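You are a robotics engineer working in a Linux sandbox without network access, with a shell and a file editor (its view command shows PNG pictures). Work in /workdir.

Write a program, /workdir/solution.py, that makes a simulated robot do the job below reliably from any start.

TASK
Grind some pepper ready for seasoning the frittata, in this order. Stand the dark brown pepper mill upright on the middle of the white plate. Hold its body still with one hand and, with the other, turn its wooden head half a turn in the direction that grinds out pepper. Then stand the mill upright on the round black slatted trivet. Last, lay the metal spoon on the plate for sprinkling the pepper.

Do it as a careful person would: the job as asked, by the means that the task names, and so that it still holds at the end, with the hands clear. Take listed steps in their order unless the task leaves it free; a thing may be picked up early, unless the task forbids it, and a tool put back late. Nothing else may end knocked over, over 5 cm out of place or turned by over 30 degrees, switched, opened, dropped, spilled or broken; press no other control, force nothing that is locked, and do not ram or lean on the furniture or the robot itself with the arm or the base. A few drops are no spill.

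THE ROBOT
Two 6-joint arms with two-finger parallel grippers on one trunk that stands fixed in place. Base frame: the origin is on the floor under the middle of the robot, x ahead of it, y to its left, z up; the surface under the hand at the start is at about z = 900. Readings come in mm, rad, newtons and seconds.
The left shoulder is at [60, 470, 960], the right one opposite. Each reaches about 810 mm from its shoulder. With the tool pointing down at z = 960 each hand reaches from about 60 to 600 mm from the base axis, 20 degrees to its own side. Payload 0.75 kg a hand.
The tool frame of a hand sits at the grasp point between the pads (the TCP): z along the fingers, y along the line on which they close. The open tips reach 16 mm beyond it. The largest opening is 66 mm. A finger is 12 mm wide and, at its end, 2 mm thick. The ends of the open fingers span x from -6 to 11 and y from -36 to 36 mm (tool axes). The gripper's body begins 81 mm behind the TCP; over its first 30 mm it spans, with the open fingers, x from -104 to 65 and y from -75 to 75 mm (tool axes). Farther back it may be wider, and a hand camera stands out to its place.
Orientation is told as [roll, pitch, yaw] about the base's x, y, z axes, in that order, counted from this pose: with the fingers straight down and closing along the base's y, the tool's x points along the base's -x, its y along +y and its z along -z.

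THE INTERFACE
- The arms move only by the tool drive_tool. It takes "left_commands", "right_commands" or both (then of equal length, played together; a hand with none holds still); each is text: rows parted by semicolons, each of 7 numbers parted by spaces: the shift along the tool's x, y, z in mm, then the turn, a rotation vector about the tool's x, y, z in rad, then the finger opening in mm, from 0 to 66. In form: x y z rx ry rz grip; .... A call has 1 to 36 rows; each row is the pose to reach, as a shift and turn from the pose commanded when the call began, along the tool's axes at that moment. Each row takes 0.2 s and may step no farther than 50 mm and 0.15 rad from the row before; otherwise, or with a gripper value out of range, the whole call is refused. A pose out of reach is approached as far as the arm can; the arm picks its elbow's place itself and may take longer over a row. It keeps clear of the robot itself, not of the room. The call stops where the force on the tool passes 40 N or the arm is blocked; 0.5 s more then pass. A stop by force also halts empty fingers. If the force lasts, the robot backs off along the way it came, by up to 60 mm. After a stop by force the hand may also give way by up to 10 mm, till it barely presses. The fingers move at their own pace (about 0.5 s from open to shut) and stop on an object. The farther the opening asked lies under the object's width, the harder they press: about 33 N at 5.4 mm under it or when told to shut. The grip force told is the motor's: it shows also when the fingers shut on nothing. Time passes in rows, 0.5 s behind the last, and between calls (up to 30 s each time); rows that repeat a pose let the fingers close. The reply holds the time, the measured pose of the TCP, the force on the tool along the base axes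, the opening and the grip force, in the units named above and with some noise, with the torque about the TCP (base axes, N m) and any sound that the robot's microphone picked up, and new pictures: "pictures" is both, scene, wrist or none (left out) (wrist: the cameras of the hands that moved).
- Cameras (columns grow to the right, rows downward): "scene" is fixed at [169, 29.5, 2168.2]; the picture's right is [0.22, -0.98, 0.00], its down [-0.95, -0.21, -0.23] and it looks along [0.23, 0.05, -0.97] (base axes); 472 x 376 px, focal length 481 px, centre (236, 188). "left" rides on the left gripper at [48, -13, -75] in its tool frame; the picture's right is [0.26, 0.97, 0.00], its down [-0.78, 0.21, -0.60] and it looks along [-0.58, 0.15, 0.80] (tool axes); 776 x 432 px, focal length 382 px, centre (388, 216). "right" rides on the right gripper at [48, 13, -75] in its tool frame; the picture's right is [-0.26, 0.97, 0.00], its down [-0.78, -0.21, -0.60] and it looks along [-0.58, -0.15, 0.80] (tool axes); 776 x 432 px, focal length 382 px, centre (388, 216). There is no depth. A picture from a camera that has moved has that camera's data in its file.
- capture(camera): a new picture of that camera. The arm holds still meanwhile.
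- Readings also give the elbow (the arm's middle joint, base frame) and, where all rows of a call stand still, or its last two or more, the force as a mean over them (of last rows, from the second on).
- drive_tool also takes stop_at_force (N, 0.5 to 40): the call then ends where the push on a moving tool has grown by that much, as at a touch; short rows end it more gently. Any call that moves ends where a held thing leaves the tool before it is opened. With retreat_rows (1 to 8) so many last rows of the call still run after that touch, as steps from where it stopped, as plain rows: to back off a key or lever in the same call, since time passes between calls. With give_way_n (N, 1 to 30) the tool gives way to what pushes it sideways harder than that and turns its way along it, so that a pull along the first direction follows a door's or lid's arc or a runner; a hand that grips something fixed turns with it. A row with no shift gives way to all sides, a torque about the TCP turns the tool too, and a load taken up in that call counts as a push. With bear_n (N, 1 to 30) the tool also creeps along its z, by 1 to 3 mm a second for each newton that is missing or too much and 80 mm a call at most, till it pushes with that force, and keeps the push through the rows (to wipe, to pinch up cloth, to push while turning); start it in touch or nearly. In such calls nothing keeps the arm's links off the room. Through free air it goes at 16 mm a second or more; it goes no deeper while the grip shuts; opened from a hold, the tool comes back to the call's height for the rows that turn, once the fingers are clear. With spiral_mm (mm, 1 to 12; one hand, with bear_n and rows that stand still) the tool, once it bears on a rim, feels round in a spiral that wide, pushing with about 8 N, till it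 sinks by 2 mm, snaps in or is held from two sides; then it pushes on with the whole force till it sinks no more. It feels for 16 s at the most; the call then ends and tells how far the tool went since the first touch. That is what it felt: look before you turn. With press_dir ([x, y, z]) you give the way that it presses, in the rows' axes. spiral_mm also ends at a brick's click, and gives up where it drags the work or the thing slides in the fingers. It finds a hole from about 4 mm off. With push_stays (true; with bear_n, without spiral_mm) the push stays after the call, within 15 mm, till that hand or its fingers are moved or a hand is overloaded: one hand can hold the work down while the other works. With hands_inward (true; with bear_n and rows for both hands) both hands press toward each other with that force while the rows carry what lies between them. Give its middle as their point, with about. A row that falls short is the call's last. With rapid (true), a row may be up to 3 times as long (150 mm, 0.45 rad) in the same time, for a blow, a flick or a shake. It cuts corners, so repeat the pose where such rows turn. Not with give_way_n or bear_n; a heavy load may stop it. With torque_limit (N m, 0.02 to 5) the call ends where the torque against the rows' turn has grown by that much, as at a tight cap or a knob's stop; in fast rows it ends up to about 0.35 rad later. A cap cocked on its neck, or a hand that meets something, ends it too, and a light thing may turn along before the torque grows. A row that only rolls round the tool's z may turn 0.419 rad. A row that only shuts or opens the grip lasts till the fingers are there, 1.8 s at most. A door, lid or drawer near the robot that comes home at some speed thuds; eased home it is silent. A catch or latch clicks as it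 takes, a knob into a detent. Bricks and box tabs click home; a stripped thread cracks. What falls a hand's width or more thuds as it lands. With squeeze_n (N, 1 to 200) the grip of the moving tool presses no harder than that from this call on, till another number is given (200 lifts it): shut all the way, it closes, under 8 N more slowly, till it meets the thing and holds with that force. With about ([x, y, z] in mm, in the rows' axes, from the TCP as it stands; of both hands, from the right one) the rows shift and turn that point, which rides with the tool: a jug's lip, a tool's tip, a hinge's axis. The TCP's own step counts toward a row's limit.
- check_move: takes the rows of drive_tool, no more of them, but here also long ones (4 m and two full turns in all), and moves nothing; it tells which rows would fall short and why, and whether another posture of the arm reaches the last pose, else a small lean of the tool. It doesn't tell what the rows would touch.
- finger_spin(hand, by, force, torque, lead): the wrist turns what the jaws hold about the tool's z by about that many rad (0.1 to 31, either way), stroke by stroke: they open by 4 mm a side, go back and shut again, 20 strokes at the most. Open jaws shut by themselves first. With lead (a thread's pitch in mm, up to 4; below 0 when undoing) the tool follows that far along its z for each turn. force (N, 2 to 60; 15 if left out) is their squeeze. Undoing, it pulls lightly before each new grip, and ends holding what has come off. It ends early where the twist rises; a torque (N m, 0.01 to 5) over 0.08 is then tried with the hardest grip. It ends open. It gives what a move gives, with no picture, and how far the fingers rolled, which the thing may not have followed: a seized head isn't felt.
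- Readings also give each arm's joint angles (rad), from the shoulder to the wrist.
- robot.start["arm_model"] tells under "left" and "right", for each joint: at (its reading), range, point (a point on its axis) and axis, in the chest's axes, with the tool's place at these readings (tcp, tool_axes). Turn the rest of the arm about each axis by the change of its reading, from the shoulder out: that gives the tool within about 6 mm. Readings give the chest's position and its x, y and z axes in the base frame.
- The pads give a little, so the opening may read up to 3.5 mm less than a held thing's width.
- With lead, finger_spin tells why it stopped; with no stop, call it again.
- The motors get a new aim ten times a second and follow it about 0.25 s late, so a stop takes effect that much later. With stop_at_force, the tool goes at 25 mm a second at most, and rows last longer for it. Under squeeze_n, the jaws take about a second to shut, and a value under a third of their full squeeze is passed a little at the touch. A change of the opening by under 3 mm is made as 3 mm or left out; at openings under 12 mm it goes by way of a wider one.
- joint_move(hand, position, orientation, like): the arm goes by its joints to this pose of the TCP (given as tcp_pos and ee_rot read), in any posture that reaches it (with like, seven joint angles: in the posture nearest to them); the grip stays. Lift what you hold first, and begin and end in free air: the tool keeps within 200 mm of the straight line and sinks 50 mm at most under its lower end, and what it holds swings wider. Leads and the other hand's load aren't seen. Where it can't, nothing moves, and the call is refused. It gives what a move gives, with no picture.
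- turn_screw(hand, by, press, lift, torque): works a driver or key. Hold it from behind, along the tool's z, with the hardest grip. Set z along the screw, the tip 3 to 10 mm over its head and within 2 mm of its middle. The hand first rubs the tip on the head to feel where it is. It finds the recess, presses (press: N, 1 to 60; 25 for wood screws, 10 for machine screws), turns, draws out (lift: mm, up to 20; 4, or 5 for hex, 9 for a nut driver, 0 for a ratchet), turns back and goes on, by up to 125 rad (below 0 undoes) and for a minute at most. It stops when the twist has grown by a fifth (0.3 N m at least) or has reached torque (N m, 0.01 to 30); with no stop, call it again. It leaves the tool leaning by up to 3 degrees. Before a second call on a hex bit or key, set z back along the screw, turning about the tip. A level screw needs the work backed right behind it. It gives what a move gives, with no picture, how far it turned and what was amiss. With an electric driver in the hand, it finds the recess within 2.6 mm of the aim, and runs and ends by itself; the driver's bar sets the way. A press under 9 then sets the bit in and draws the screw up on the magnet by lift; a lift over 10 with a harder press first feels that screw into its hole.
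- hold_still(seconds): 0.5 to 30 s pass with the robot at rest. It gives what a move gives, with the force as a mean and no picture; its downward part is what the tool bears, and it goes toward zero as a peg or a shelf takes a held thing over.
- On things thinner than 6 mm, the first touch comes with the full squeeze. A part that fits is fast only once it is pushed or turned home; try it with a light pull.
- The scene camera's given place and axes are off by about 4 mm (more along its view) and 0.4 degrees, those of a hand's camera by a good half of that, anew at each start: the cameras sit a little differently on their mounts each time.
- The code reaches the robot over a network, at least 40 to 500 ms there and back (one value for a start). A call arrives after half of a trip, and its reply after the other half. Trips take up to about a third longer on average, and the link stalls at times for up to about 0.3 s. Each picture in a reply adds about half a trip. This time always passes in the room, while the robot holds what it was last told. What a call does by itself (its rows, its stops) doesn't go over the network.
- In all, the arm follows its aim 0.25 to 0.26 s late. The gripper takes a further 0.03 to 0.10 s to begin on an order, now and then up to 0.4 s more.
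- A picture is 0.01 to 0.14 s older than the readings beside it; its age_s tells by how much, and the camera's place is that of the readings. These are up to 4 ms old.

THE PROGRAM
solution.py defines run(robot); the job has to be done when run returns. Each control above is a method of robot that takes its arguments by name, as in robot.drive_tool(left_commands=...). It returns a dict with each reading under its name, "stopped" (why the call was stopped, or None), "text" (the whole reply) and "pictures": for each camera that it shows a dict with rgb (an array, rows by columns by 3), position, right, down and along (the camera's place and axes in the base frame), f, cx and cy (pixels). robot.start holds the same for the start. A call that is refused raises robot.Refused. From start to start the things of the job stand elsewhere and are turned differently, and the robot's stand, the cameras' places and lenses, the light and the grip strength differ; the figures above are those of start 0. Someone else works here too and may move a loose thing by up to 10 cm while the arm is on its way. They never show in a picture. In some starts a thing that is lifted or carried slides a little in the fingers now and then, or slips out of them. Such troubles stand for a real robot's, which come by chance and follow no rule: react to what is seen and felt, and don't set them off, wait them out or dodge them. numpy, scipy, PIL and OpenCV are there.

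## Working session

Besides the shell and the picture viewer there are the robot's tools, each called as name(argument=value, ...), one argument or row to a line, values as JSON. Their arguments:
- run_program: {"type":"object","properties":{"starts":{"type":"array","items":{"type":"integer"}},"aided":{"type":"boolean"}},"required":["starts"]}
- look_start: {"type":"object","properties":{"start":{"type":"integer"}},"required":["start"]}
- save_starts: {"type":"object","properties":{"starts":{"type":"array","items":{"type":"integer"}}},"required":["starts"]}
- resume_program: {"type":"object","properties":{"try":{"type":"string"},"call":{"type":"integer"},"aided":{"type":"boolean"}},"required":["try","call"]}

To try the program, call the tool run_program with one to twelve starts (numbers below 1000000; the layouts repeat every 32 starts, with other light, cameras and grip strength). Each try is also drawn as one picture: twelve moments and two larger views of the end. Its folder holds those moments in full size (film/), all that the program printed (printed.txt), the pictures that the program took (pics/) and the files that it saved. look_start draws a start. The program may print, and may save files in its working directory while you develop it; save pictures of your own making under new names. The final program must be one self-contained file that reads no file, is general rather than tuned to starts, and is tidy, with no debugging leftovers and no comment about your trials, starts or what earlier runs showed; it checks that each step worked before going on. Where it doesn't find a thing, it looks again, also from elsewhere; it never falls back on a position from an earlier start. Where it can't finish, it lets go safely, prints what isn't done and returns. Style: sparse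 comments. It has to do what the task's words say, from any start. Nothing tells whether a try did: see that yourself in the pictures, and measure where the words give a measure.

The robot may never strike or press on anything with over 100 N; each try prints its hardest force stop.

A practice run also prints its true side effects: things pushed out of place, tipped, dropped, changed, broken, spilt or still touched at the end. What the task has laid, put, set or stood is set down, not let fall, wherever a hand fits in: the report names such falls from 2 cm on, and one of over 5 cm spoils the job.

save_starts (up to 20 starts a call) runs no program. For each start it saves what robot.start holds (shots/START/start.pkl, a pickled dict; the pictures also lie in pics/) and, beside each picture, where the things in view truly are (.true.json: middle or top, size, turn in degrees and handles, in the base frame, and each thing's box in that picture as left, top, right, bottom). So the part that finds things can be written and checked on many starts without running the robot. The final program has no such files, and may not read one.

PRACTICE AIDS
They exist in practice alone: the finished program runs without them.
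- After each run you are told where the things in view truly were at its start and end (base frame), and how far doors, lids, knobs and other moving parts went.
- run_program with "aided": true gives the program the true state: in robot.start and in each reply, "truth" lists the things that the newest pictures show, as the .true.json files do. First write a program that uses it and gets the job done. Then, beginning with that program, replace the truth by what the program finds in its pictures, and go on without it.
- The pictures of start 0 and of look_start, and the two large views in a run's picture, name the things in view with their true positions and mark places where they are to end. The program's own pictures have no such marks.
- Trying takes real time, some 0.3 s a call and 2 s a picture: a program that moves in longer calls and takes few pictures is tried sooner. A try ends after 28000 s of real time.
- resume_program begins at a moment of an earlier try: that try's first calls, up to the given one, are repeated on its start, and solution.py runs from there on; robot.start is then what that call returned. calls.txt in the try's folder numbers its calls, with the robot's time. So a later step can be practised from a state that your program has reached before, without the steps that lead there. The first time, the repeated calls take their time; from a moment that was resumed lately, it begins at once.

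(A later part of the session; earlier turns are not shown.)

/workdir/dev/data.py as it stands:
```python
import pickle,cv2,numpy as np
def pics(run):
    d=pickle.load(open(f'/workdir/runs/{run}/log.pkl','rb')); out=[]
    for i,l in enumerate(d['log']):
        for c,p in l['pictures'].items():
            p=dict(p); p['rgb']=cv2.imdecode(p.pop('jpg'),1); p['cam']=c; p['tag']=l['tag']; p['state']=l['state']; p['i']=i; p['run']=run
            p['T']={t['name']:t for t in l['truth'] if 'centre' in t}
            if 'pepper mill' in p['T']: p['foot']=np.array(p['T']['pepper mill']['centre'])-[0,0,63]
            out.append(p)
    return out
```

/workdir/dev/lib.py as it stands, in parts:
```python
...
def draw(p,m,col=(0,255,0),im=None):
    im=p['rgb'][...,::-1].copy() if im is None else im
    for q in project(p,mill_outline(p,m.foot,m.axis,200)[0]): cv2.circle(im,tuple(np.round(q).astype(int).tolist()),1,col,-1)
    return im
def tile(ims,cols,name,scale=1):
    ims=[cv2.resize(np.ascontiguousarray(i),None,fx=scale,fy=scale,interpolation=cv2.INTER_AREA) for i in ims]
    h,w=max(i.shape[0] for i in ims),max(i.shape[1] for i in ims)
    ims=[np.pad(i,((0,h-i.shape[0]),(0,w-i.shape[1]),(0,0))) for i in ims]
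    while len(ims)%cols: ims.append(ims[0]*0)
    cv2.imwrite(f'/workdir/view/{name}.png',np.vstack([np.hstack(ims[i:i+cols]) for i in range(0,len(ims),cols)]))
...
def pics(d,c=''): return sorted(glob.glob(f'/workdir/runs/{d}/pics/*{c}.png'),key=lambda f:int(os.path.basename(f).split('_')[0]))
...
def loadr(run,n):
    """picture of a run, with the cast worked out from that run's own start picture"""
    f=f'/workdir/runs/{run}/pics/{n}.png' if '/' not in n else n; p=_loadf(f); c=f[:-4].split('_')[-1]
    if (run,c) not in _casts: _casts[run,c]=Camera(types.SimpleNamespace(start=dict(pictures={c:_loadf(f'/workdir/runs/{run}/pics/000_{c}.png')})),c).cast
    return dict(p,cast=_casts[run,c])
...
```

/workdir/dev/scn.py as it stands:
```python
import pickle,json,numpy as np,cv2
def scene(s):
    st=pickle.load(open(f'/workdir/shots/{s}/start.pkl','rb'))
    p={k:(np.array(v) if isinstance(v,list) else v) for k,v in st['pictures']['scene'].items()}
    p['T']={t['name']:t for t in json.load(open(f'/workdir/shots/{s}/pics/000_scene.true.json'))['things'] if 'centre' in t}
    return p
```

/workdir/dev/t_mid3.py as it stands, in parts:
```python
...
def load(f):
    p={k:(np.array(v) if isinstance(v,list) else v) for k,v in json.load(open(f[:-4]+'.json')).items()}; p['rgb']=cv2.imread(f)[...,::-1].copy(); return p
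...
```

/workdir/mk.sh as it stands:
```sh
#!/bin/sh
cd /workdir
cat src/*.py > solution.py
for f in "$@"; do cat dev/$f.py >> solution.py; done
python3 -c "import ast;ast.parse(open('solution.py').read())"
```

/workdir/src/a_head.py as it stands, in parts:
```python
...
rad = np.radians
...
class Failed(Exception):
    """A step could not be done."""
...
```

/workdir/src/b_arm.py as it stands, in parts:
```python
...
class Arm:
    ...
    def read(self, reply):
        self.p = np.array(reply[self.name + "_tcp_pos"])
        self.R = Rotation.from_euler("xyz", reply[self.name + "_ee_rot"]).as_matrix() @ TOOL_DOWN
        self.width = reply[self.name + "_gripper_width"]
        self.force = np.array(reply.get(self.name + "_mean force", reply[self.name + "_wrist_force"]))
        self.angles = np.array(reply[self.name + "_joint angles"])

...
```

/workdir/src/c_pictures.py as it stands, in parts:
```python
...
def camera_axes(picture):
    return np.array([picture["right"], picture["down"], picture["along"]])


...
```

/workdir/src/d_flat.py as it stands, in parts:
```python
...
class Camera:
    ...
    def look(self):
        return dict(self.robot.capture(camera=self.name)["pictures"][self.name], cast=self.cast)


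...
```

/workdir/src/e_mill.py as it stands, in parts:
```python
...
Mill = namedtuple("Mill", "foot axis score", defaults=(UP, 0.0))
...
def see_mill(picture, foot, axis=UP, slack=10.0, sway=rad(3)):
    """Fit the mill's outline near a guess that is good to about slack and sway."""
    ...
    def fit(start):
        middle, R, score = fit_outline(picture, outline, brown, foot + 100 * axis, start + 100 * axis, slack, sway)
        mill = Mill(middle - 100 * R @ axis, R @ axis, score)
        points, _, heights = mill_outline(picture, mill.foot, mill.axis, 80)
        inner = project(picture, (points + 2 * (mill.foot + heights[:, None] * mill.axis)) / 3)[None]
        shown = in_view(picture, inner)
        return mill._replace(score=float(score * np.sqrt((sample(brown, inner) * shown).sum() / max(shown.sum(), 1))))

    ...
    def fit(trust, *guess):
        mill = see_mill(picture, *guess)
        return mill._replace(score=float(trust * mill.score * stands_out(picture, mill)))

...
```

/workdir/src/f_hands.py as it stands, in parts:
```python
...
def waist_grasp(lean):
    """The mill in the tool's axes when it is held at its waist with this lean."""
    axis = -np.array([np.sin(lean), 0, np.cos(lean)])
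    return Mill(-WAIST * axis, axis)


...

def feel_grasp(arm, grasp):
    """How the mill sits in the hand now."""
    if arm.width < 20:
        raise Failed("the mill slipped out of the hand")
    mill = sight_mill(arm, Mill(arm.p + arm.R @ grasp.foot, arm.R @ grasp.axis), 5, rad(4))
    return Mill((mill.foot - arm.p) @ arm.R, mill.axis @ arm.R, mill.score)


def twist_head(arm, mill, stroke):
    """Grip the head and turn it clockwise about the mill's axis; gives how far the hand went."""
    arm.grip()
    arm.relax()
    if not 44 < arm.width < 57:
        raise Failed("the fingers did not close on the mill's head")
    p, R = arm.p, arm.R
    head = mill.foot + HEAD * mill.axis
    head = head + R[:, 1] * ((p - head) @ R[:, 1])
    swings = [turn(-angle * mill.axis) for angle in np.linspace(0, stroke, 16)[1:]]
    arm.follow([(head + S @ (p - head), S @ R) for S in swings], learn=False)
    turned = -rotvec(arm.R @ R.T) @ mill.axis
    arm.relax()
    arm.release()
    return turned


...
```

View /workdir/view/a.png

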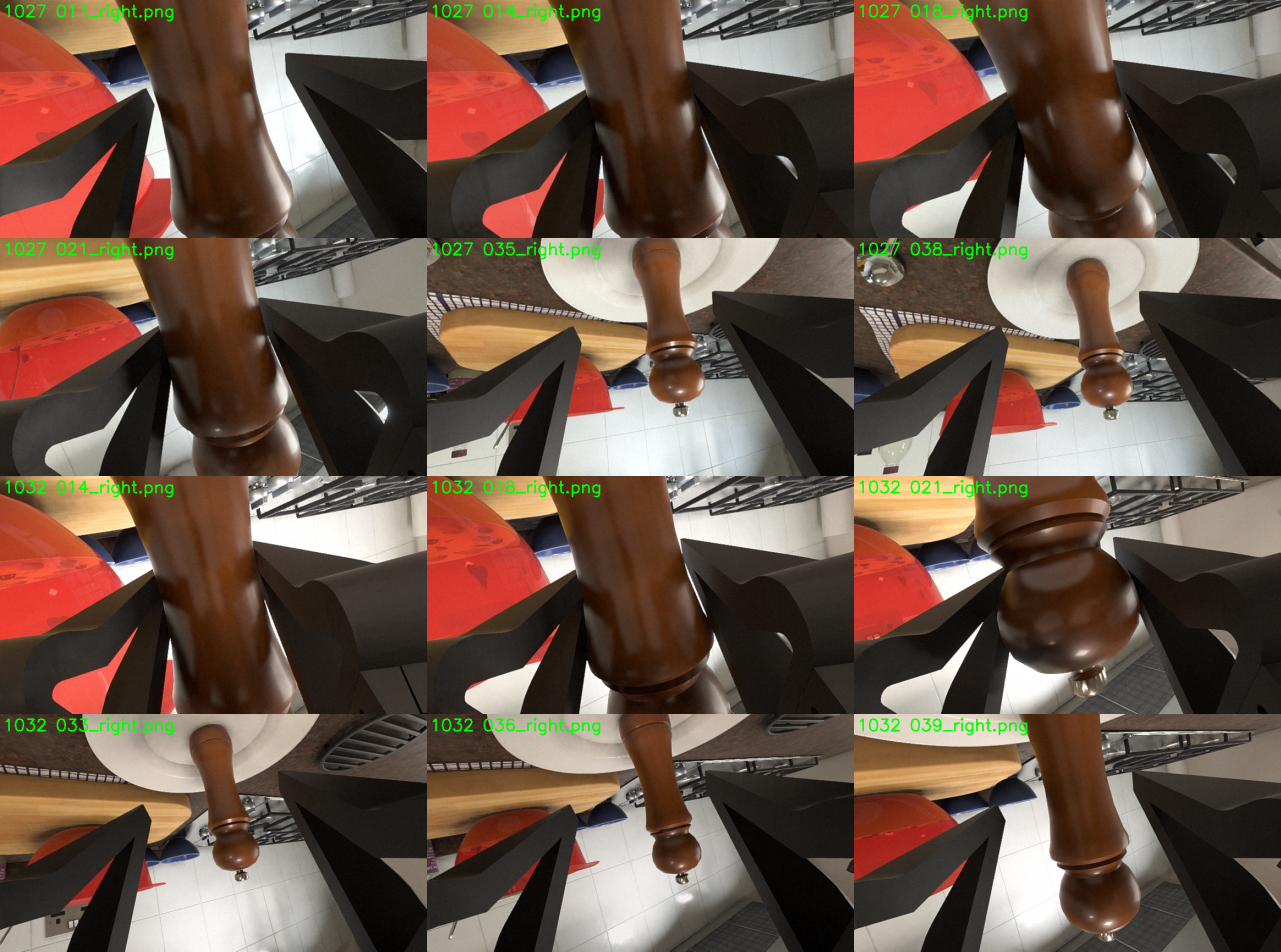

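```bash
cd /workdir && cat > dev/t_inhand.py <<'E'
exec(open('/workdir/dev/lib.py').read())
import multiprocessing as mp
def tool(p,c):
    s=1 if c=='left' else -1
    A=np.array([[.26*s,.97,0],[-.78,.21*s,-.6],[-.58,.15*s,.8]]); u,_,v=np.linalg.svd(A); A=u@v
    R=camera_axes(p).T@A
    return p['position']-R@np.array([48,-13*s,-75]),R
def one(d):
    run=os.path.basename(d); F=pics(run); n=lambda f:int(os.path.basename(f).split('_')[0])
    F=[f for f in F if n(f)>3]
    k=next(i for i,f in enumerate(F) if 'scene' in f)
    out=[]; g=None
    for f in F[k-3:k]:
        c=f[:-4].split('_')[-1]; p=loadr(run,f); P,R=tool(p,c)
        if g is None:
            lean=np.arccos(-R[2,2]); g=waist_grasp(lean)
        m=max((see_mill(p,P+R@g.foot,R@g.axis,s,rad(a)) for s,a in((5,4),(10,7),(20,10),(3,3))),key=lambda m:m.score)
        g=Mill((m.foot-P)@R,m.axis@R,m.score)
        out.append(f'[h {-g.foot@g.axis:4.0f} pitch {np.degrees(np.arctan2(-g.axis[0],-g.axis[2])):4.0f} side {np.degrees(np.arcsin(g.axis[1])):3.0f} s{m.score:.2f}]')
    st=int(run.split('start')[1])
    return f'{run} L{st%32:2d} {c[0]} y{P[1]:5.0f} '+' '.join(out)
D=[d for r in sys.argv[1:] for d in sorted(glob.glob(f'/workdir/runs/{r}_*'))]
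for r in mp.Pool(2).map(one,D): print(r)
E
python3 dev/t_inhand.py 045 044 041 026 027
```

```text
045_start1024 L 0 l y   40 [h   78 pitch   61 side  -0 s0.65] [h   78 pitch   61 side  -0 s0.64] [h   78 pitch   60 side  -0 s0.59]
045_start1025 L 1 l y  100 [h   77 pitch   63 side   1 s0.65] [h   77 pitch   63 side   1 s0.63] [h   76 pitch   61 side   1 s0.64]
045_start1026 L 2 l y  163 [h   79 pitch   61 side   0 s0.73] [h   79 pitch   61 side   0 s0.71] [h   79 pitch   61 side   0 s0.62]
045_start1027 L 3 r y -211 [h   81 pitch   63 side   0 s0.80] [h   82 pitch   67 side   3 s0.66] [h   96 pitch   74 side  -0 s0.83]
045_start1028 L 4 l y  146 [h   78 pitch   61 side   1 s0.88] [h   78 pitch   61 side   1 s0.81] [h   78 pitch   61 side   1 s0.70]
045_start1029 L 5 l y   35 [h   80 pitch   61 side  -1 s0.71] [h   80 pitch   62 side  -1 s0.67] [h   80 pitch   60 side  -0 s0.64]
045_start1030 L 6 l y  144 [h   81 pitch   61 side   0 s0.93] [h   81 pitch   61 side   0 s0.90] [h   81 pitch   61 side   0 s0.81]
045_start1031 L 7 l y  101 [h   77 pitch   61 side  -0 s0.75] [h   77 pitch   62 side   0 s0.68] [h   77 pitch   61 side  -0 s0.71]
045_start1032 L 8 r y -134 [h   76 pitch   61 side  -0 s0.81] [h   97 pitch   67 side  -0 s0.79] [h   97 pitch   65 side   5 s0.26]
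045_start1033 L 9 l y  150 [h   80 pitch   61 side   0 s0.86] [h   80 pitch   61 side   0 s0.82] [h   80 pitch   60 side   0 s0.61]
045_start1034 L10 l y   54 [h   79 pitch   61 side   0 s0.78] [h   78 pitch   61 side   0 s0.74] [h   87 pitch   63 side   1 s0.74]
045_start1035 L11 l y   39 [h   82 pitch   62 side  -0 s0.85] [h   82 pitch   63 side  -0 s0.79] [h   82 pitch   62 side  -0 s0.69]
044_start1012 L20 l y   45 [h   78 pitch   61 side  -0 s0.84] [h   79 pitch   61 side   0 s0.84] [h   76 pitch   63 side   0 s0.58]
044_start1013 L21 l y   53 [h   77 pitch   61 side  -0 s0.78] [h   77 pitch   61 side  -0 s0.70] [h   78 pitch   60 side  -0 s0.62]
044_start1014 L22 l y   43 [h   78 pitch   61 side  -0 s0.73] [h   78 pitch   61 side  -0 s0.72] [h   78 pitch   61 side  -0 s0.69]
044_start1015 L23 l y   47 [h   81 pitch   62 side   0 s0.76] [h   81 pitch   62 side   0 s0.75] [h   81 pitch   64 side   0 s0.57]
044_start1016 L24 l y   51 [h   80 pitch   61 side  -0 s0.90] [h   80 pitch   61 side  -0 s0.89] [h   81 pitch   61 side  -0 s0.81]
044_start1017 L25 l y   71 [h   77 pitch   61 side  -0 s0.73] [h   89 pitch   60 side  -0 s0.76] [h  101 pitch   69 side  -1 s0.63]
044_start1018 L26 l y   40 [h   79 pitch   61 side   0 s0.69] [h   79 pitch   61 side   0 s0.67] [h   80 pitch   60 side   0 s0.66]
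044_start1019 L27 l y   48 [h   79 pitch   61 side   0 s0.87] [h   79 pitch   61 side   0 s0.85] [h   79 pitch   60 side   0 s0.79]
044_start1020 L28 l y   48 [h   77 pitch   61 side  -0 s0.73] [h   77 pitch   61 side  -0 s0.70] [h   77 pitch   60 side  -0 s0.64]
044_start1021 L29 l y   42 [h   79 pitch   61 side   1 s0.68] [h   79 pitch   61 side   1 s0.63] [h   79 pitch   60 side   1 s0.59]
044_start1022 L30 l y   39 [h   80 pitch   62 side  -0 s0.76] [h   80 pitch   62 side  -0 s0.74] [h   80 pitch   61 side  -0 s0.66]
044_start1023 L31 l y  143 [h   78 pitch   61 side  -1 s0.88] [h   77 pitch   61 side  -1 s0.84] [h   81 pitch   60 side  -0 s0.69]
041_start1000 L 8 r y -143 [h   77 pitch   62 side  -0 s0.80] [h   78 pitch   63 side  -0 s0.83] [h   77 pitch   62 side  -0 s0.71]
041_start1001 L 9 l y  155 [h   81 pitch   61 side  -0 s0.86] [h   81 pitch   61 side  -0 s0.91] [h   81 pitch   60 side  -0 s0.81]
041_start1002 L10 l y   51 [h   79 pitch   61 side   0 s0.71] [h   79 pitch   61 side   0 s0.66] [h   79 pitch   62 side   0 s0.53]
041_start1003 L11 l y   36 [h   79 pitch   61 side  -0 s0.74] [h   79 pitch   61 side  -0 s0.72] [h   79 pitch   61 side   0 s0.67]
041_start1004 L12 l y   44 [h   80 pitch   62 side   0 s0.67] [h   91 pitch   61 side   0 s0.72] [h   91 pitch   62 side   0 s0.74]
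041_start1005 L13 l y   51 [h   77 pitch   61 side   0 s0.66] [h   77 pitch   61 side   0 s0.64] [h   82 pitch   62 side   1 s0.62]
041_start1006 L14 r y -159 [h   78 pitch   62 side  -0 s0.82] [h   77 pitch   62 side  -0 s0.85] [h   77 pitch   62 side  -0 s0.78]
041_start1007 L15 l y   48 [h   81 pitch   62 side   1 s0.89] [h   81 pitch   62 side   1 s0.85] [h   81 pitch   62 side   1 s0.78]
041_start1008 L16 l y  157 [h   78 pitch   61 side  -0 s0.89] [h   78 pitch   61 side   0 s0.89] [h   78 pitch   61 side  -0 s0.76]
041_start1009 L17 l y  155 [h   79 pitch   61 side   0 s0.82] [h   79 pitch   61 side   0 s0.81] [h   79 pitch   60 side   0 s0.74]
041_start1010 L18 l y  131 [h   77 pitch   60 side  -1 s0.90] [h   77 pitch   61 side  -1 s0.88] [h   77 pitch   60 side  -1 s0.79]
041_start1011 L19 r y -145 [h   79 pitch   61 side  -0 s0.87] [h   79 pitch   61 side  -0 s0.85] [h   79 pitch   60 side  -0 s0.83]
026_start200 L 8 r y -141 [h   77 pitch   62 side   1 s0.92] [h   77 pitch   61 side   1 s0.92] [h   82 pitch   59 side   0 s0.83]
026_start201 L 9 l y  155 [h   79 pitch   61 side  -0 s0.88] [h   78 pitch   61 side  -0 s0.88] [h   79 pitch   61 side  -0 s0.68]
026_start202 L10 l y   56 [h   81 pitch   62 side  -0 s0.89] [h   81 pitch   62 side  -0 s0.88] [h   82 pitch   61 side  -0 s0.79]
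026_start203 L11 l y   38 [h   79 pitch   61 side   0 s0.69] [h   80 pitch   63 side   1 s0.65] [h   79 pitch   61 side   0 s0.65]
026_start204 L12 l y   49 [h   79 pitch   61 side  -0 s0.66] [h   79 pitch   61 side  -0 s0.61] [h   80 pitch   61 side  -0 s0.52]
026_start205 L13 l y   50 [h   77 pitch   61 side   0 s0.78] [h   77 pitch   61 side   0 s0.78] [h   78 pitch   61 side   0 s0.79]
026_start206 L14 r y -157 [h   77 pitch   62 side   0 s0.83] [h   77 pitch   62 side   0 s0.85] [h   77 pitch   62 side   0 s0.77]
026_start207 L15 l y   46 [h   84 pitch   62 side   0 s0.83] [h   84 pitch   62 side   0 s0.77] [h   84 pitch   61 side   0 s0.68]
026_start208 L16 l y  156 [h   79 pitch   62 side  -1 s0.85] [h   78 pitch   62 side  -0 s0.88] [h   79 pitch   61 side  -0 s0.78]
026_start209 L17 l y  159 [h   78 pitch   61 side  -0 s0.78] [h   77 pitch   61 side  -0 s0.75] [h   78 pitch   61 side  -0 s0.61]
026_start210 L18 l y  130 [h   79 pitch   61 side  -0 s0.86] [h  100 pitch   72 side  -1 s0.78] [h  101 pitch   73 side  -2 s0.74]
026_start211 L19 r y -146 [h   79 pitch   63 side  -0 s0.81] [h   77 pitch   61 side  -0 s0.83] [h   77 pitch   61 side  -0 s0.75]
027_start212 L20 l y   43 [h   78 pitch   62 side  -0 s0.70] [h   78 pitch   62 side  -0 s0.68] [h   79 pitch   62 side  -0 s0.68]
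027_start213 L21 l y   48 [h   80 pitch   61 side   0 s0.68] [h   80 pitch   61 side   0 s0.65] [h   82 pitch   64 side   1 s0.64]
027_start214 L22 l y   47 [h   79 pitch   61 side   0 s0.85] [h   79 pitch   61 side   0 s0.78] [h   79 pitch   61 side   0 s0.66]
027_start215 L23 l y   40 [h   79 pitch   60 side  -0 s0.83] [h   95 pitch   66 side   2 s0.77] [h   94 pitch   70 side   1 s0.64]
027_start216 L24 l y   52 [h   79 pitch   61 side   0 s0.89] [h   79 pitch   60 side   0 s0.88] [h   79 pitch   60 side   0 s0.77]
027_start217 L25 l y   78 [h   76 pitch   61 side  -0 s0.75] [h   76 pitch   61 side  -0 s0.68] [h   77 pitch   61 side  -0 s0.67]
027_start218 L26 l y   42 [h   80 pitch   61 side  -0 s0.81] [h   91 pitch   59 side   1 s0.80] [h   91 pitch   59 side   0 s0.74]
027_start219 L27 l y   45 [h   78 pitch   61 side  -0 s0.75] [h   78 pitch   61 side  -0 s0.71] [h   79 pitch   60 side  -0 s0.62]
027_start220 L28 l y   47 [h   77 pitch   61 side   1 s0.86] [h   77 pitch   60 side   1 s0.80] [h   77 pitch   60 side   1 s0.71]
027_start221 L29 l y   49 [h   79 pitch   61 side   0 s0.82] [h   79 pitch   61 side   0 s0.78] [h   79 pitch   60 side   0 s0.71]
027_start222 L30 l y   32 [h   80 pitch   61 side   0 s0.76] [h   80 pitch   61 side   1 s0.68] [h   80 pitch   61 side   1 s0.65]
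027_start223 L31 l y  138 [h   81 pitch   62 side  -0 s0.85] [h   81 pitch   62 side  -0 s0.87] [h   81 pitch   62 side  -0 s0.65]
```

```bash
cd /workdir && sed -n 575,665p solution.py
```

```text
    t = (levels - eye_h) / (h - eye_h + 1e-6)[:, None]
    miss = np.hypot(eye_r + t * (r * cos - eye_r)[:, None], t * (r * sin)[:, None])
    ok = ((miss > np.interp(levels, *MILL_RINGS[:2]) - 0.15) | (t < 0)).all(1)
    h, r, slope, cos, sin = (np.tile(v[ok], 2)[:, None] for v in (h, r, slope, cos, sin))
    sin[len(sin) // 2:] *= -1
    outward = cos * toward + sin * np.cross(axis, toward)
    points = foot + h * axis + r * outward
    pixels = project(picture, points)
    spacing = 3 * np.linalg.norm(np.ptp(pixels, axis=0)) / count + 1e-6
    keep = np.unique(np.round(pixels / spacing), axis=0, return_index=True)[1]
    return points[keep], (np.cos(slope) * outward + np.sin(slope) * axis)[keep], h[keep, 0]


def brownness(colour):
    red, yellow = colour[..., 0] - colour[..., 1], colour[..., 1] - colour[..., 2]
    return ramp(red, 0.24, 0.36) * ramp(red, 0.74, 0.62) * ramp(yellow - 0.5 * red, -0.06, 0.04)


def shift_to_brown(picture, brown, foot, axis, reach):
    """Move a guess across the view to where it is brown inside and not outside."""
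    points, _, heights = mill_outline(picture, foot, axis, 80)
    centres = foot + heights[:, None] * axis
    axes = camera_axes(picture)
    span = np.linspace(-reach, reach, 41)
    shifts = np.stack(np.meshgrid(span, span), -1).reshape(-1, 2) @ axes[:2]
    score = -0.1 * (shifts ** 2).sum(1) / reach ** 2
    for out, weight in ((0.2, 0.5), (0.7, 0.5), (1.3, -0.7)):
        pixels = project(picture, centres + out * (points - centres) + shifts[:, None])
        score += weight * ((sample(brown, pixels) - 0.35) * in_view(picture, pixels)).mean(1)
    return foot + shifts[score.argmax()]


def see_mill(picture, foot, axis=UP, slack=10.0, sway=rad(3)):
    """Fit the mill's outline near a guess that is good to about slack and sway."""
    brown = brownness(log_colour(picture, 1.2))

    def outline(middle, R):
        return mill_outline(picture, middle - 100 * R @ axis, R @ axis, 200)[:2]

    def fit(start):
        middle, R, score = fit_outline(picture, outline, brown, foot + 100 * axis, start + 100 * axis, slack, sway)
        mill = Mill(middle - 100 * R @ axis, R @ axis, score)
        points, _, heights = mill_outline(picture, mill.foot, mill.axis, 80)
        inner = project(picture, (points + 2 * (mill.foot + heights[:, None] * mill.axis)) / 3)[None]
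        shown = in_view(picture, inner)
        return mill._replace(score=float(score * np.sqrt((sample(brown, inner) * shown).sum() / max(shown.sum(), 1))))

    starts = [foot] + ([shift_to_brown(picture, brown, foot, axis, 3 * np.max(slack))] if np.max(slack) > 5 else [])
    return max(map(fit, starts), key=lambda mill: mill.score)


def stands_out(picture, mill):
    """The share of the mill's outline that is redder inside than outside."""
    points, normals, _ = mill_outline(picture, mill.foot, mill.axis, 80)
    colour = log_colour(picture, 0.5)
    inner, outer = sample(colour[..., 0] - colour[..., 1], project(picture, points + [-6 * normals, 6 * normals]))
    return ramp(inner - outer, 0, 0.08).mean()


def spot_mill(picture, support):
    """Seek the mill anywhere, standing, leaning or lying; support tells the surface's height at a place."""
    def fit(trust, *guess):
        mill = see_mill(picture, *guess)
        return mill._replace(score=float(trust * mill.score * stands_out(picture, mill)))

    view = TopView(picture, COUNTER + 100, step=4)
    brown = brownness(view.blur(view.colour, 2)) * view.shown
    blobs, eye = view.blur(brown, 14), picture["position"]
    best = Mill(None)
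    for _ in range(4):
        at = np.unravel_index(blobs.argmax(), blobs.shape)
        if blobs[at] < 0.2:
            break
        near = np.linalg.norm(view.points - view.points[at], axis=-1) < 110
        spots = view.points[near & (blobs > 0.5 * blobs[at])]
        blobs[near] = 0
        ray = spots.mean(0) - eye
        middle = eye + ray * (COUNTER + 130 - eye[2]) / ray[2]
        ground = support(middle)
        fits = [fit(1.0, np.r_[middle[:2], ground], UP, np.array([12, 12, 5]), rad(0.5))]

        # The head alone passes for a mill that leans toward the camera, so leaning is a last resort.
        if fits[0].score < 0.35:
            for axis in (unit(UP + 0.2 * heading(a)) for a in np.arange(4) * np.pi / 2):
                fits.append(fit(0.7, np.r_[(middle - 120 * axis)[:2], ground + 5], axis, 5, rad(6)))
        middle = eye + ray * (ground + 28 - eye[2]) / ray[2]
        along = np.linalg.svd(spots - spots.mean(0), full_matrices=False)[2][0]
        for axis in (along, -along):
            fits.append(fit(0.95, middle - 90 * axis, axis, np.array([12, 12, 8]), rad([5, 5, 8])))
        best = max(best, *fits, key=lambda mill: mill.score)
    return best
```

```bash
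cd /workdir && cat > /tmp/b.py <<'E'
exec(open('/workdir/dev/t_inhand.py').read().split('def one')[0])
def desc(m,P,R):
    g=Mill((m.foot-P)@R,m.axis@R,m.score)
    return g,f'[h {-g.foot@g.axis:4.0f} pitch {np.degrees(np.arctan2(-g.axis[0],-g.axis[2])):4.0f} side {np.degrees(np.arcsin(g.axis[1])):3.0f} s{m.score:.2f}]'
ims=[]
for run,names in (('045_start1032',('014','018','021')),('045_start1027',('014','018','021'))):
    g=waist_grasp(rad(62))
    for n in names:
        p=loadr(run,n+'_right'); P,R=tool(p,'right'); print(run,n, 'tcp z',P[2].round())
        print('  now :',' '.join(desc(see_mill(p,P+R@g.foot,R@g.axis,5*f,rad(4)*np.sqrt(f)),P,R)[1] for f in (1,2,.5)))
        fits=[see_mill(p,P+R@(g.foot-s*g.axis),R@g.axis,7,rad(6)) for s in (0,15,30,45,60)]
        print('  slid:',' '.join(desc(m,P,R)[1] for m in fits))
        m=max(fits,key=lambda m:m.score); g=desc(m,P,R)[0]; ims.append(draw(p,m))
tile(ims,3,'a',.55)
E
python3 /tmp/b.py; sed -n 12,30p runs/045_start1032/calls.txt
```

```text
045_start1032 014 tcp z 1013.0
  now : [h   76 pitch   62 side  -0 s0.81] [h   76 pitch   61 side  -0 s0.81] [h   76 pitch   62 side  -0 s0.79]
  slid: [h   76 pitch   62 side  -0 s0.78] [h   77 pitch   63 side  -0 s0.80] [h  102 pitch   72 side   4 s0.54] [h  133 pitch   62 side  -2 s0.38] [h  135 pitch   67 side  -3 s0.38]
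045_start1032 018 tcp z 1039.0
  now : [h   96 pitch   66 side  -0 s0.77] [h   98 pitch   67 side  -0 s0.80] [h   80 pitch   61 side   5 s0.45]
  slid: [h   98 pitch   66 side   0 s0.78] [h   96 pitch   66 side   0 s0.79] [h   98 pitch   66 side   0 s0.79] [h  114 pitch   64 side   6 s0.54] [h  138 pitch   65 side  -2 s0.47]
045_start1032 021 tcp z 1051.0
  now : [h  108 pitch   67 side   1 s0.26] [h  110 pitch   67 side  -1 s0.34] [h  101 pitch   67 side   2 s0.23]
  slid: [h  109 pitch   63 side   1 s0.35] [h  111 pitch   70 side  -1 s0.32] [h  146 pitch   63 side  -2 s0.54] [h  144 pitch   55 side   3 s0.51] [h  145 pitch   62 side  -1 s0.49]
045_start1027 014 tcp z 1027.0
  now : [h   81 pitch   63 side   0 s0.78] [h   82 pitch   63 side  -0 s0.78] [h   81 pitch   63 side   0 s0.74]
  slid: [h   82 pitch   63 side   0 s0.79] [h   86 pitch   69 side  -1 s0.71] [h  100 pitch   78 side  -0 s0.66] [h  117 pitch   62 side  -3 s0.53] [h  138 pitch   57 side   1 s0.37]
045_start1027 018 tcp z 1050.0
  now : [h   80 pitch   65 side   3 s0.64] [h   82 pitch   66 side   3 s0.67] [h   82 pitch   67 side   3 s0.62]
  slid: [h   82 pitch   66 side   3 s0.70] [h   94 pitch   79 side   1 s0.71] [h  102 pitch   67 side   9 s0.52] [h  133 pitch   70 side   7 s0.41] [h  139 pitch   61 side   7 s0.44]
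045_start1027 021 tcp z 1041.0
  now : [h   96 pitch   74 side  -0 s0.80] [h   96 pitch   75 side  -0 s0.82] [h   96 pitch   75 side  -0 s0.77]
  slid: [h   96 pitch   74 side  -0 s0.83] [h   96 pitch   75 side  -0 s0.84] [h  124 pitch   79 side   1 s0.00] [h  139 pitch   79 side   1 s0.00] [h  154 pitch   79 side   1 s0.00]
12 15.8 s capture
13 17.4 s drive_tool
14 19.2 s drive_tool
15 19.3 s capture
16 22.6 s drive_tool
17 22.6 s capture
18 23.0 s capture
19 25.3 s drive_tool
20 26.5 s drive_tool
21 27.7 s drive_tool
22 28.7 s drive_tool
23 30.2 s drive_tool
24 32.2 s drive_tool
25 34.2 s drive_tool
26 36.0 s drive_tool
27 36.1 s capture
28 36.3 s capture
29 39.5 s drive_tool
30 39.5 s capture
```

View /workdir/view/a.png

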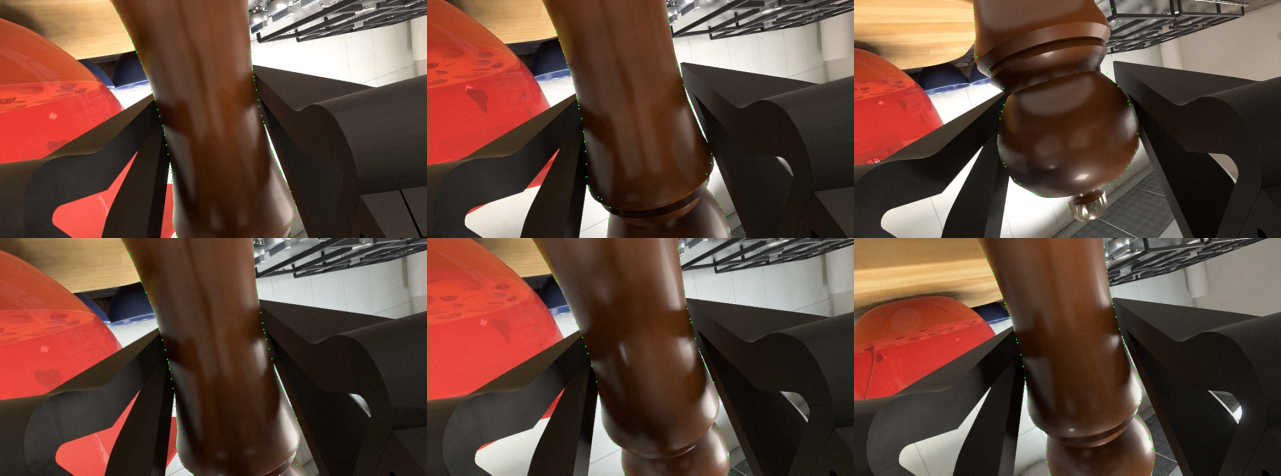

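```bash
cd /workdir && cat > dev/t_inhand2.py <<'E'
exec(open('/workdir/dev/t_inhand.py').read().split('def one')[0])
n=lambda f:int(os.path.basename(f).split('_')[0])
def desc(m,P,R):
    g=Mill((m.foot-P)@R,m.axis@R,m.score)
    return g,f'[h {-g.foot@g.axis:4.0f} pitch {np.degrees(np.arctan2(-g.axis[0],-g.axis[2])):4.0f} side {np.degrees(np.arcsin(g.axis[1])):3.0f} s{m.score:.2f}]'
def one(d):
    run=os.path.basename(d); F=[f for f in pics(run) if n(f)>3]; out=[]
    for k,f in enumerate(F):
        if 'scene' not in f or k<3 or any('scene' in x for x in F[k-3:k]) or n(f)-n(F[k-1])!=1: continue
        c=F[k-1][:-4].split('_')[-1]; p=loadr(run,F[k-1]); P,R=tool(p,c)
        lean=np.arccos(-R[2,2])
        if lean<rad(45): continue
        g=None
        for x in F[k-3:k]:
            p=loadr(run,x); P,R=tool(p,c)
            g=g or waist_grasp(np.arccos(-R[2,2]))
            best=Mill(None)
            for fac in (1,2,.5):
                best=max(best,see_mill(p,P+R@g.foot,R@g.axis,5*fac,rad(4)*np.sqrt(fac)),key=lambda m:m.score)
                if best.score>.55: break
            if best.foot is None: break
            alt=max((see_mill(p,P+R@(g.foot-s*g.axis),R@g.axis,7,rad(6)) for s in (15,30,45)),key=lambda m:m.score)
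            out.append((run,os.path.basename(x),best.score,alt.score,np.linalg.norm(alt.foot-best.foot),desc(best,P,R)[1],desc(alt,P,R)[1]))
            g=desc(best,P,R)[0]
    return out
D=[d for r in sys.argv[1:] for d in sorted(glob.glob(f'/workdir/runs/{r}_*'))]
A=sum(mp.Pool(2).map(one,D),[]); pickle.dump(A,open('/tmp/inhand.pkl','wb'))
print(len(A),np.percentile([a[2] for a in A],[0,1,5,25,50,75]).round(2)*100)
for a in A:
    if a[2]<.55 or (a[3]>a[2]-.03 and a[4]>6): print(a[0],a[1],f'{a[4]:.0f}mm',a[5],a[6])
E
time python3 dev/t_inhand2.py 045 044 041 026 027
```

```text
438 [37. 54. 59. 66. 72. 81.]
045_start1027 021_right.png 11mm [h   91 pitch   63 side   3 s0.57] [h   96 pitch   74 side   0 s0.84]
045_start1032 018_right.png 13mm [h   89 pitch   57 side   2 s0.66] [h   96 pitch   65 side   0 s0.81]
045_start1032 021_right.png 57mm [h   87 pitch   51 side   2 s0.37] [h  145 pitch   57 side   2 s0.49]
045_start1032 151_right.png 25mm [h   78 pitch   65 side   1 s0.59] [h   94 pitch   80 side  -1 s0.64]
041_start1001 057_left.png 22mm [h   86 pitch   60 side  -7 s0.63] [h   98 pitch   74 side  -4 s0.78]
041_start1001 059_left.png 24mm [h   85 pitch   59 side  -7 s0.70] [h   98 pitch   75 side  -4 s0.83]
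041_start1001 097_left.png 15mm [h   65 pitch   28 side  -3 s0.56] [h   79 pitch   34 side  -0 s0.57]
041_start1002 021_left.png 1mm [h   79 pitch   61 side   0 s0.53] [h   80 pitch   61 side   0 s0.55]
041_start1002 119_left.png 1mm [h   80 pitch   63 side   1 s0.54] [h   80 pitch   62 side   1 s0.52]
041_start1011 111_left.png 32mm [h   80 pitch   62 side  -0 s0.55] [h   99 pitch   81 side   1 s0.54]
041_start1011 115_left.png 0mm [h   80 pitch   63 side  -0 s0.54] [h   80 pitch   62 side  -0 s0.51]
026_start204 023_left.png 1mm [h   79 pitch   61 side  -0 s0.49] [h   80 pitch   61 side  -0 s0.49]
026_start204 118_left.png 21mm [h   80 pitch   62 side   0 s0.54] [h   99 pitch   66 side  -4 s0.44]
026_start210 018_left.png 19mm [h   89 pitch   60 side  -3 s0.61] [h  100 pitch   72 side  -1 s0.81]
026_start210 021_left.png 18mm [h   90 pitch   59 side  -3 s0.60] [h  101 pitch   69 side  -2 s0.72]
027_start215 018_left.png 17mm [h   86 pitch   54 side   1 s0.61] [h   95 pitch   66 side   2 s0.77]
027_start215 021_left.png 18mm [h   84 pitch   55 side  -1 s0.57] [h   94 pitch   66 side   0 s0.68]
027_start219 114_left.png 23mm [h   81 pitch   63 side   0 s0.60] [h   95 pitch   76 side   1 s0.59]
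real	1m35.283s
user	2m45.160s
sys	0m1.482s
```

```bash
cd /workdir && python3 - <<'E'
f='src/f_hands.py'; s=open(f).read()
old=s[s.index('def feel_grasp'):s.index('def twist_head')]
new='''def feel_grasp(arm, grasp):
    """How the mill sits in the hand now; it may have swung, and slid down as far as its neck."""
    if arm.width < 20:
        raise Failed("the mill slipped out of the hand")
    picture, foot, axis = arm.look(), arm.p + arm.R @ grasp.foot, arm.R @ grasp.axis
    best = Mill(None)
    for slid, slack in ((0, 5), (15, 7), (0, 10), (30, 7), (45, 7), (0, 2.5)):
        mill = see_mill(picture, foot - slid * axis, axis, slack, rad(6 if slack > 5 else 4))
        best = max(best, mill._replace(score=mill.score * (0.93 if slack > 5 else 1)), key=lambda fit: fit.score)
        if best.score > 0.72:
            break
    if best.score < 0.3:
        raise Failed("the mill does not show in the hand")
    return Mill((best.foot - arm.p) @ arm.R, best.axis @ arm.R, best.score)


'''
open(f,'w').write(s.replace(old,new))
E
cat > dev/t_inhand3.py <<'E'
exec(open('/workdir/dev/t_inhand.py').read().split('def one')[0])
n=lambda f:int(os.path.basename(f).split('_')[0])
def desc(g): return f'[h {-g.foot@g.axis:4.0f} pitch {np.degrees(np.arctan2(-g.axis[0],-g.axis[2])):4.0f} side {np.degrees(np.arcsin(g.axis[1])):3.0f} s{g.score:.2f}]'
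def one(d):
    run=os.path.basename(d); F=[f for f in pics(run) if n(f)>3]; out=[]
    for k,f in enumerate(F):
        if 'scene' not in f or k<3 or any('scene' in x for x in F[k-3:k]) or n(f)-n(F[k-1])!=1: continue
        c=F[k-1][:-4].split('_')[-1]; p=loadr(run,F[k-1]); P,R=tool(p,c)
        if np.arccos(-R[2,2])<rad(45): continue
        g=None; G=[]; t=time.process_time()
        for x in F[k-3:k]:
            p=loadr(run,x); P,R=tool(p,c)
            g=g or waist_grasp(np.arccos(-R[2,2]))
            try: g=feel_grasp(types.SimpleNamespace(width=37,p=P,R=R,look=lambda:p),g)
            except Failed: break
            G.append(g)
        if G: out.append((run,os.path.basename(f),G,time.process_time()-t))
    return out
D=[d for r in sys.argv[1:] for d in sorted(glob.glob(f'/workdir/runs/{r}_*'))]
A=sum(mp.Pool(2).map(one,D),[])
print(len(A),'cpu/carry',np.mean([a[3] for a in A]).round(2))
for a in A:
    if len(a[2])<3 or max(np.linalg.norm(g.foot-a[2][0].foot) for g in a[2])>8: print(a[0],a[1][:3],*map(desc,a[2]))
E
python3 dev/t_inhand3.py 045 044 041 026 027
```

```text
146 cpu/carry 0.75
045_start1027 022 [h   82 pitch   63 side  -0 s0.77] [h   81 pitch   66 side   3 s0.64] [h   96 pitch   74 side   0 s0.78]
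045_start1032 022 [h   76 pitch   62 side  -0 s0.81] [h   98 pitch   65 side   1 s0.75] [h  145 pitch   55 side   3 s0.49]
045_start1032 152 [h   78 pitch   62 side  -0 s0.77] [h   78 pitch   62 side   0 s0.77] [h   94 pitch   80 side  -1 s0.59]
044_start1017 021 [h   77 pitch   61 side  -0 s0.72] [h   89 pitch   60 side  -0 s0.75] [h  101 pitch   69 side  -1 s0.58]
041_start1001 060 [h   81 pitch   61 side  -0 s0.84] [h   98 pitch   74 side  -4 s0.73] [h   99 pitch   76 side  -4 s0.80]
041_start1004 024 [h   80 pitch   62 side   0 s0.65] [h   91 pitch   61 side   0 s0.71] [h   91 pitch   62 side   0 s0.71]
041_start1011 118 [h   80 pitch   62 side  -0 s0.55] [h   80 pitch   62 side  -0 s0.51] [h   78 pitch   69 side  -0 s0.57]
026_start210 022 [h   79 pitch   61 side  -0 s0.84] [h  100 pitch   72 side  -1 s0.76] [h  102 pitch   72 side  -2 s0.68]
027_start215 022 [h   79 pitch   61 side  -0 s0.79] [h   95 pitch   66 side   2 s0.72] [h   92 pitch   67 side   1 s0.63]
027_start218 022 [h   80 pitch   61 side  -0 s0.77] [h   91 pitch   59 side   1 s0.79] [h   90 pitch   59 side   0 s0.73]
```

```bash
cd /workdir && python3 - <<'E'
import pickle
for a in pickle.load(open('/tmp/inhand.pkl','rb')):
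    if a[0]=='041_start1011' and a[1]>'100': print(a[1],a[5],a[6])
E
./mk.sh && python3 -m py_compile solution.py && awk 'length>120' solution.py | wc -l && cp solution.py dev/clean_046.txt && diff dev/clean_044.txt solution.py
```

```text
111_left.png [h   80 pitch   62 side  -0 s0.55] [h   99 pitch   81 side   1 s0.54]
115_left.png [h   80 pitch   63 side  -0 s0.54] [h   80 pitch   62 side  -0 s0.51]
117_left.png [h   78 pitch   69 side  -0 s0.58] [h   79 pitch   69 side  -0 s0.57]
0
790c790
<     """How the mill sits in the hand now."""
---
>     """How the mill sits in the hand now; it may have swung, and slid down as far as its neck."""
793,794c793,802
<     mill = sight_mill(arm, Mill(arm.p + arm.R @ grasp.foot, arm.R @ grasp.axis), 5, rad(4))
<     return Mill((mill.foot - arm.p) @ arm.R, mill.axis @ arm.R, mill.score)
---
>     picture, foot, axis = arm.look(), arm.p + arm.R @ grasp.foot, arm.R @ grasp.axis
>     best = Mill(None)
>     for slid, slack in ((0, 5), (15, 7), (0, 10), (30, 7), (45, 7), (0, 2.5)):
>         mill = see_mill(picture, foot - slid * axis, axis, slack, rad(6 if slack > 5 else 4))
>         best = max(best, mill._replace(score=mill.score * (0.93 if slack > 5 else 1)), key=lambda fit: fit.score)
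>         if best.score > 0.72:
>             break
>     if best.score < 0.3:
>         raise Failed("the mill does not show in the hand")
>     return Mill((best.foot - arm.p) @ arm.R, best.axis @ arm.R, best.score)
```

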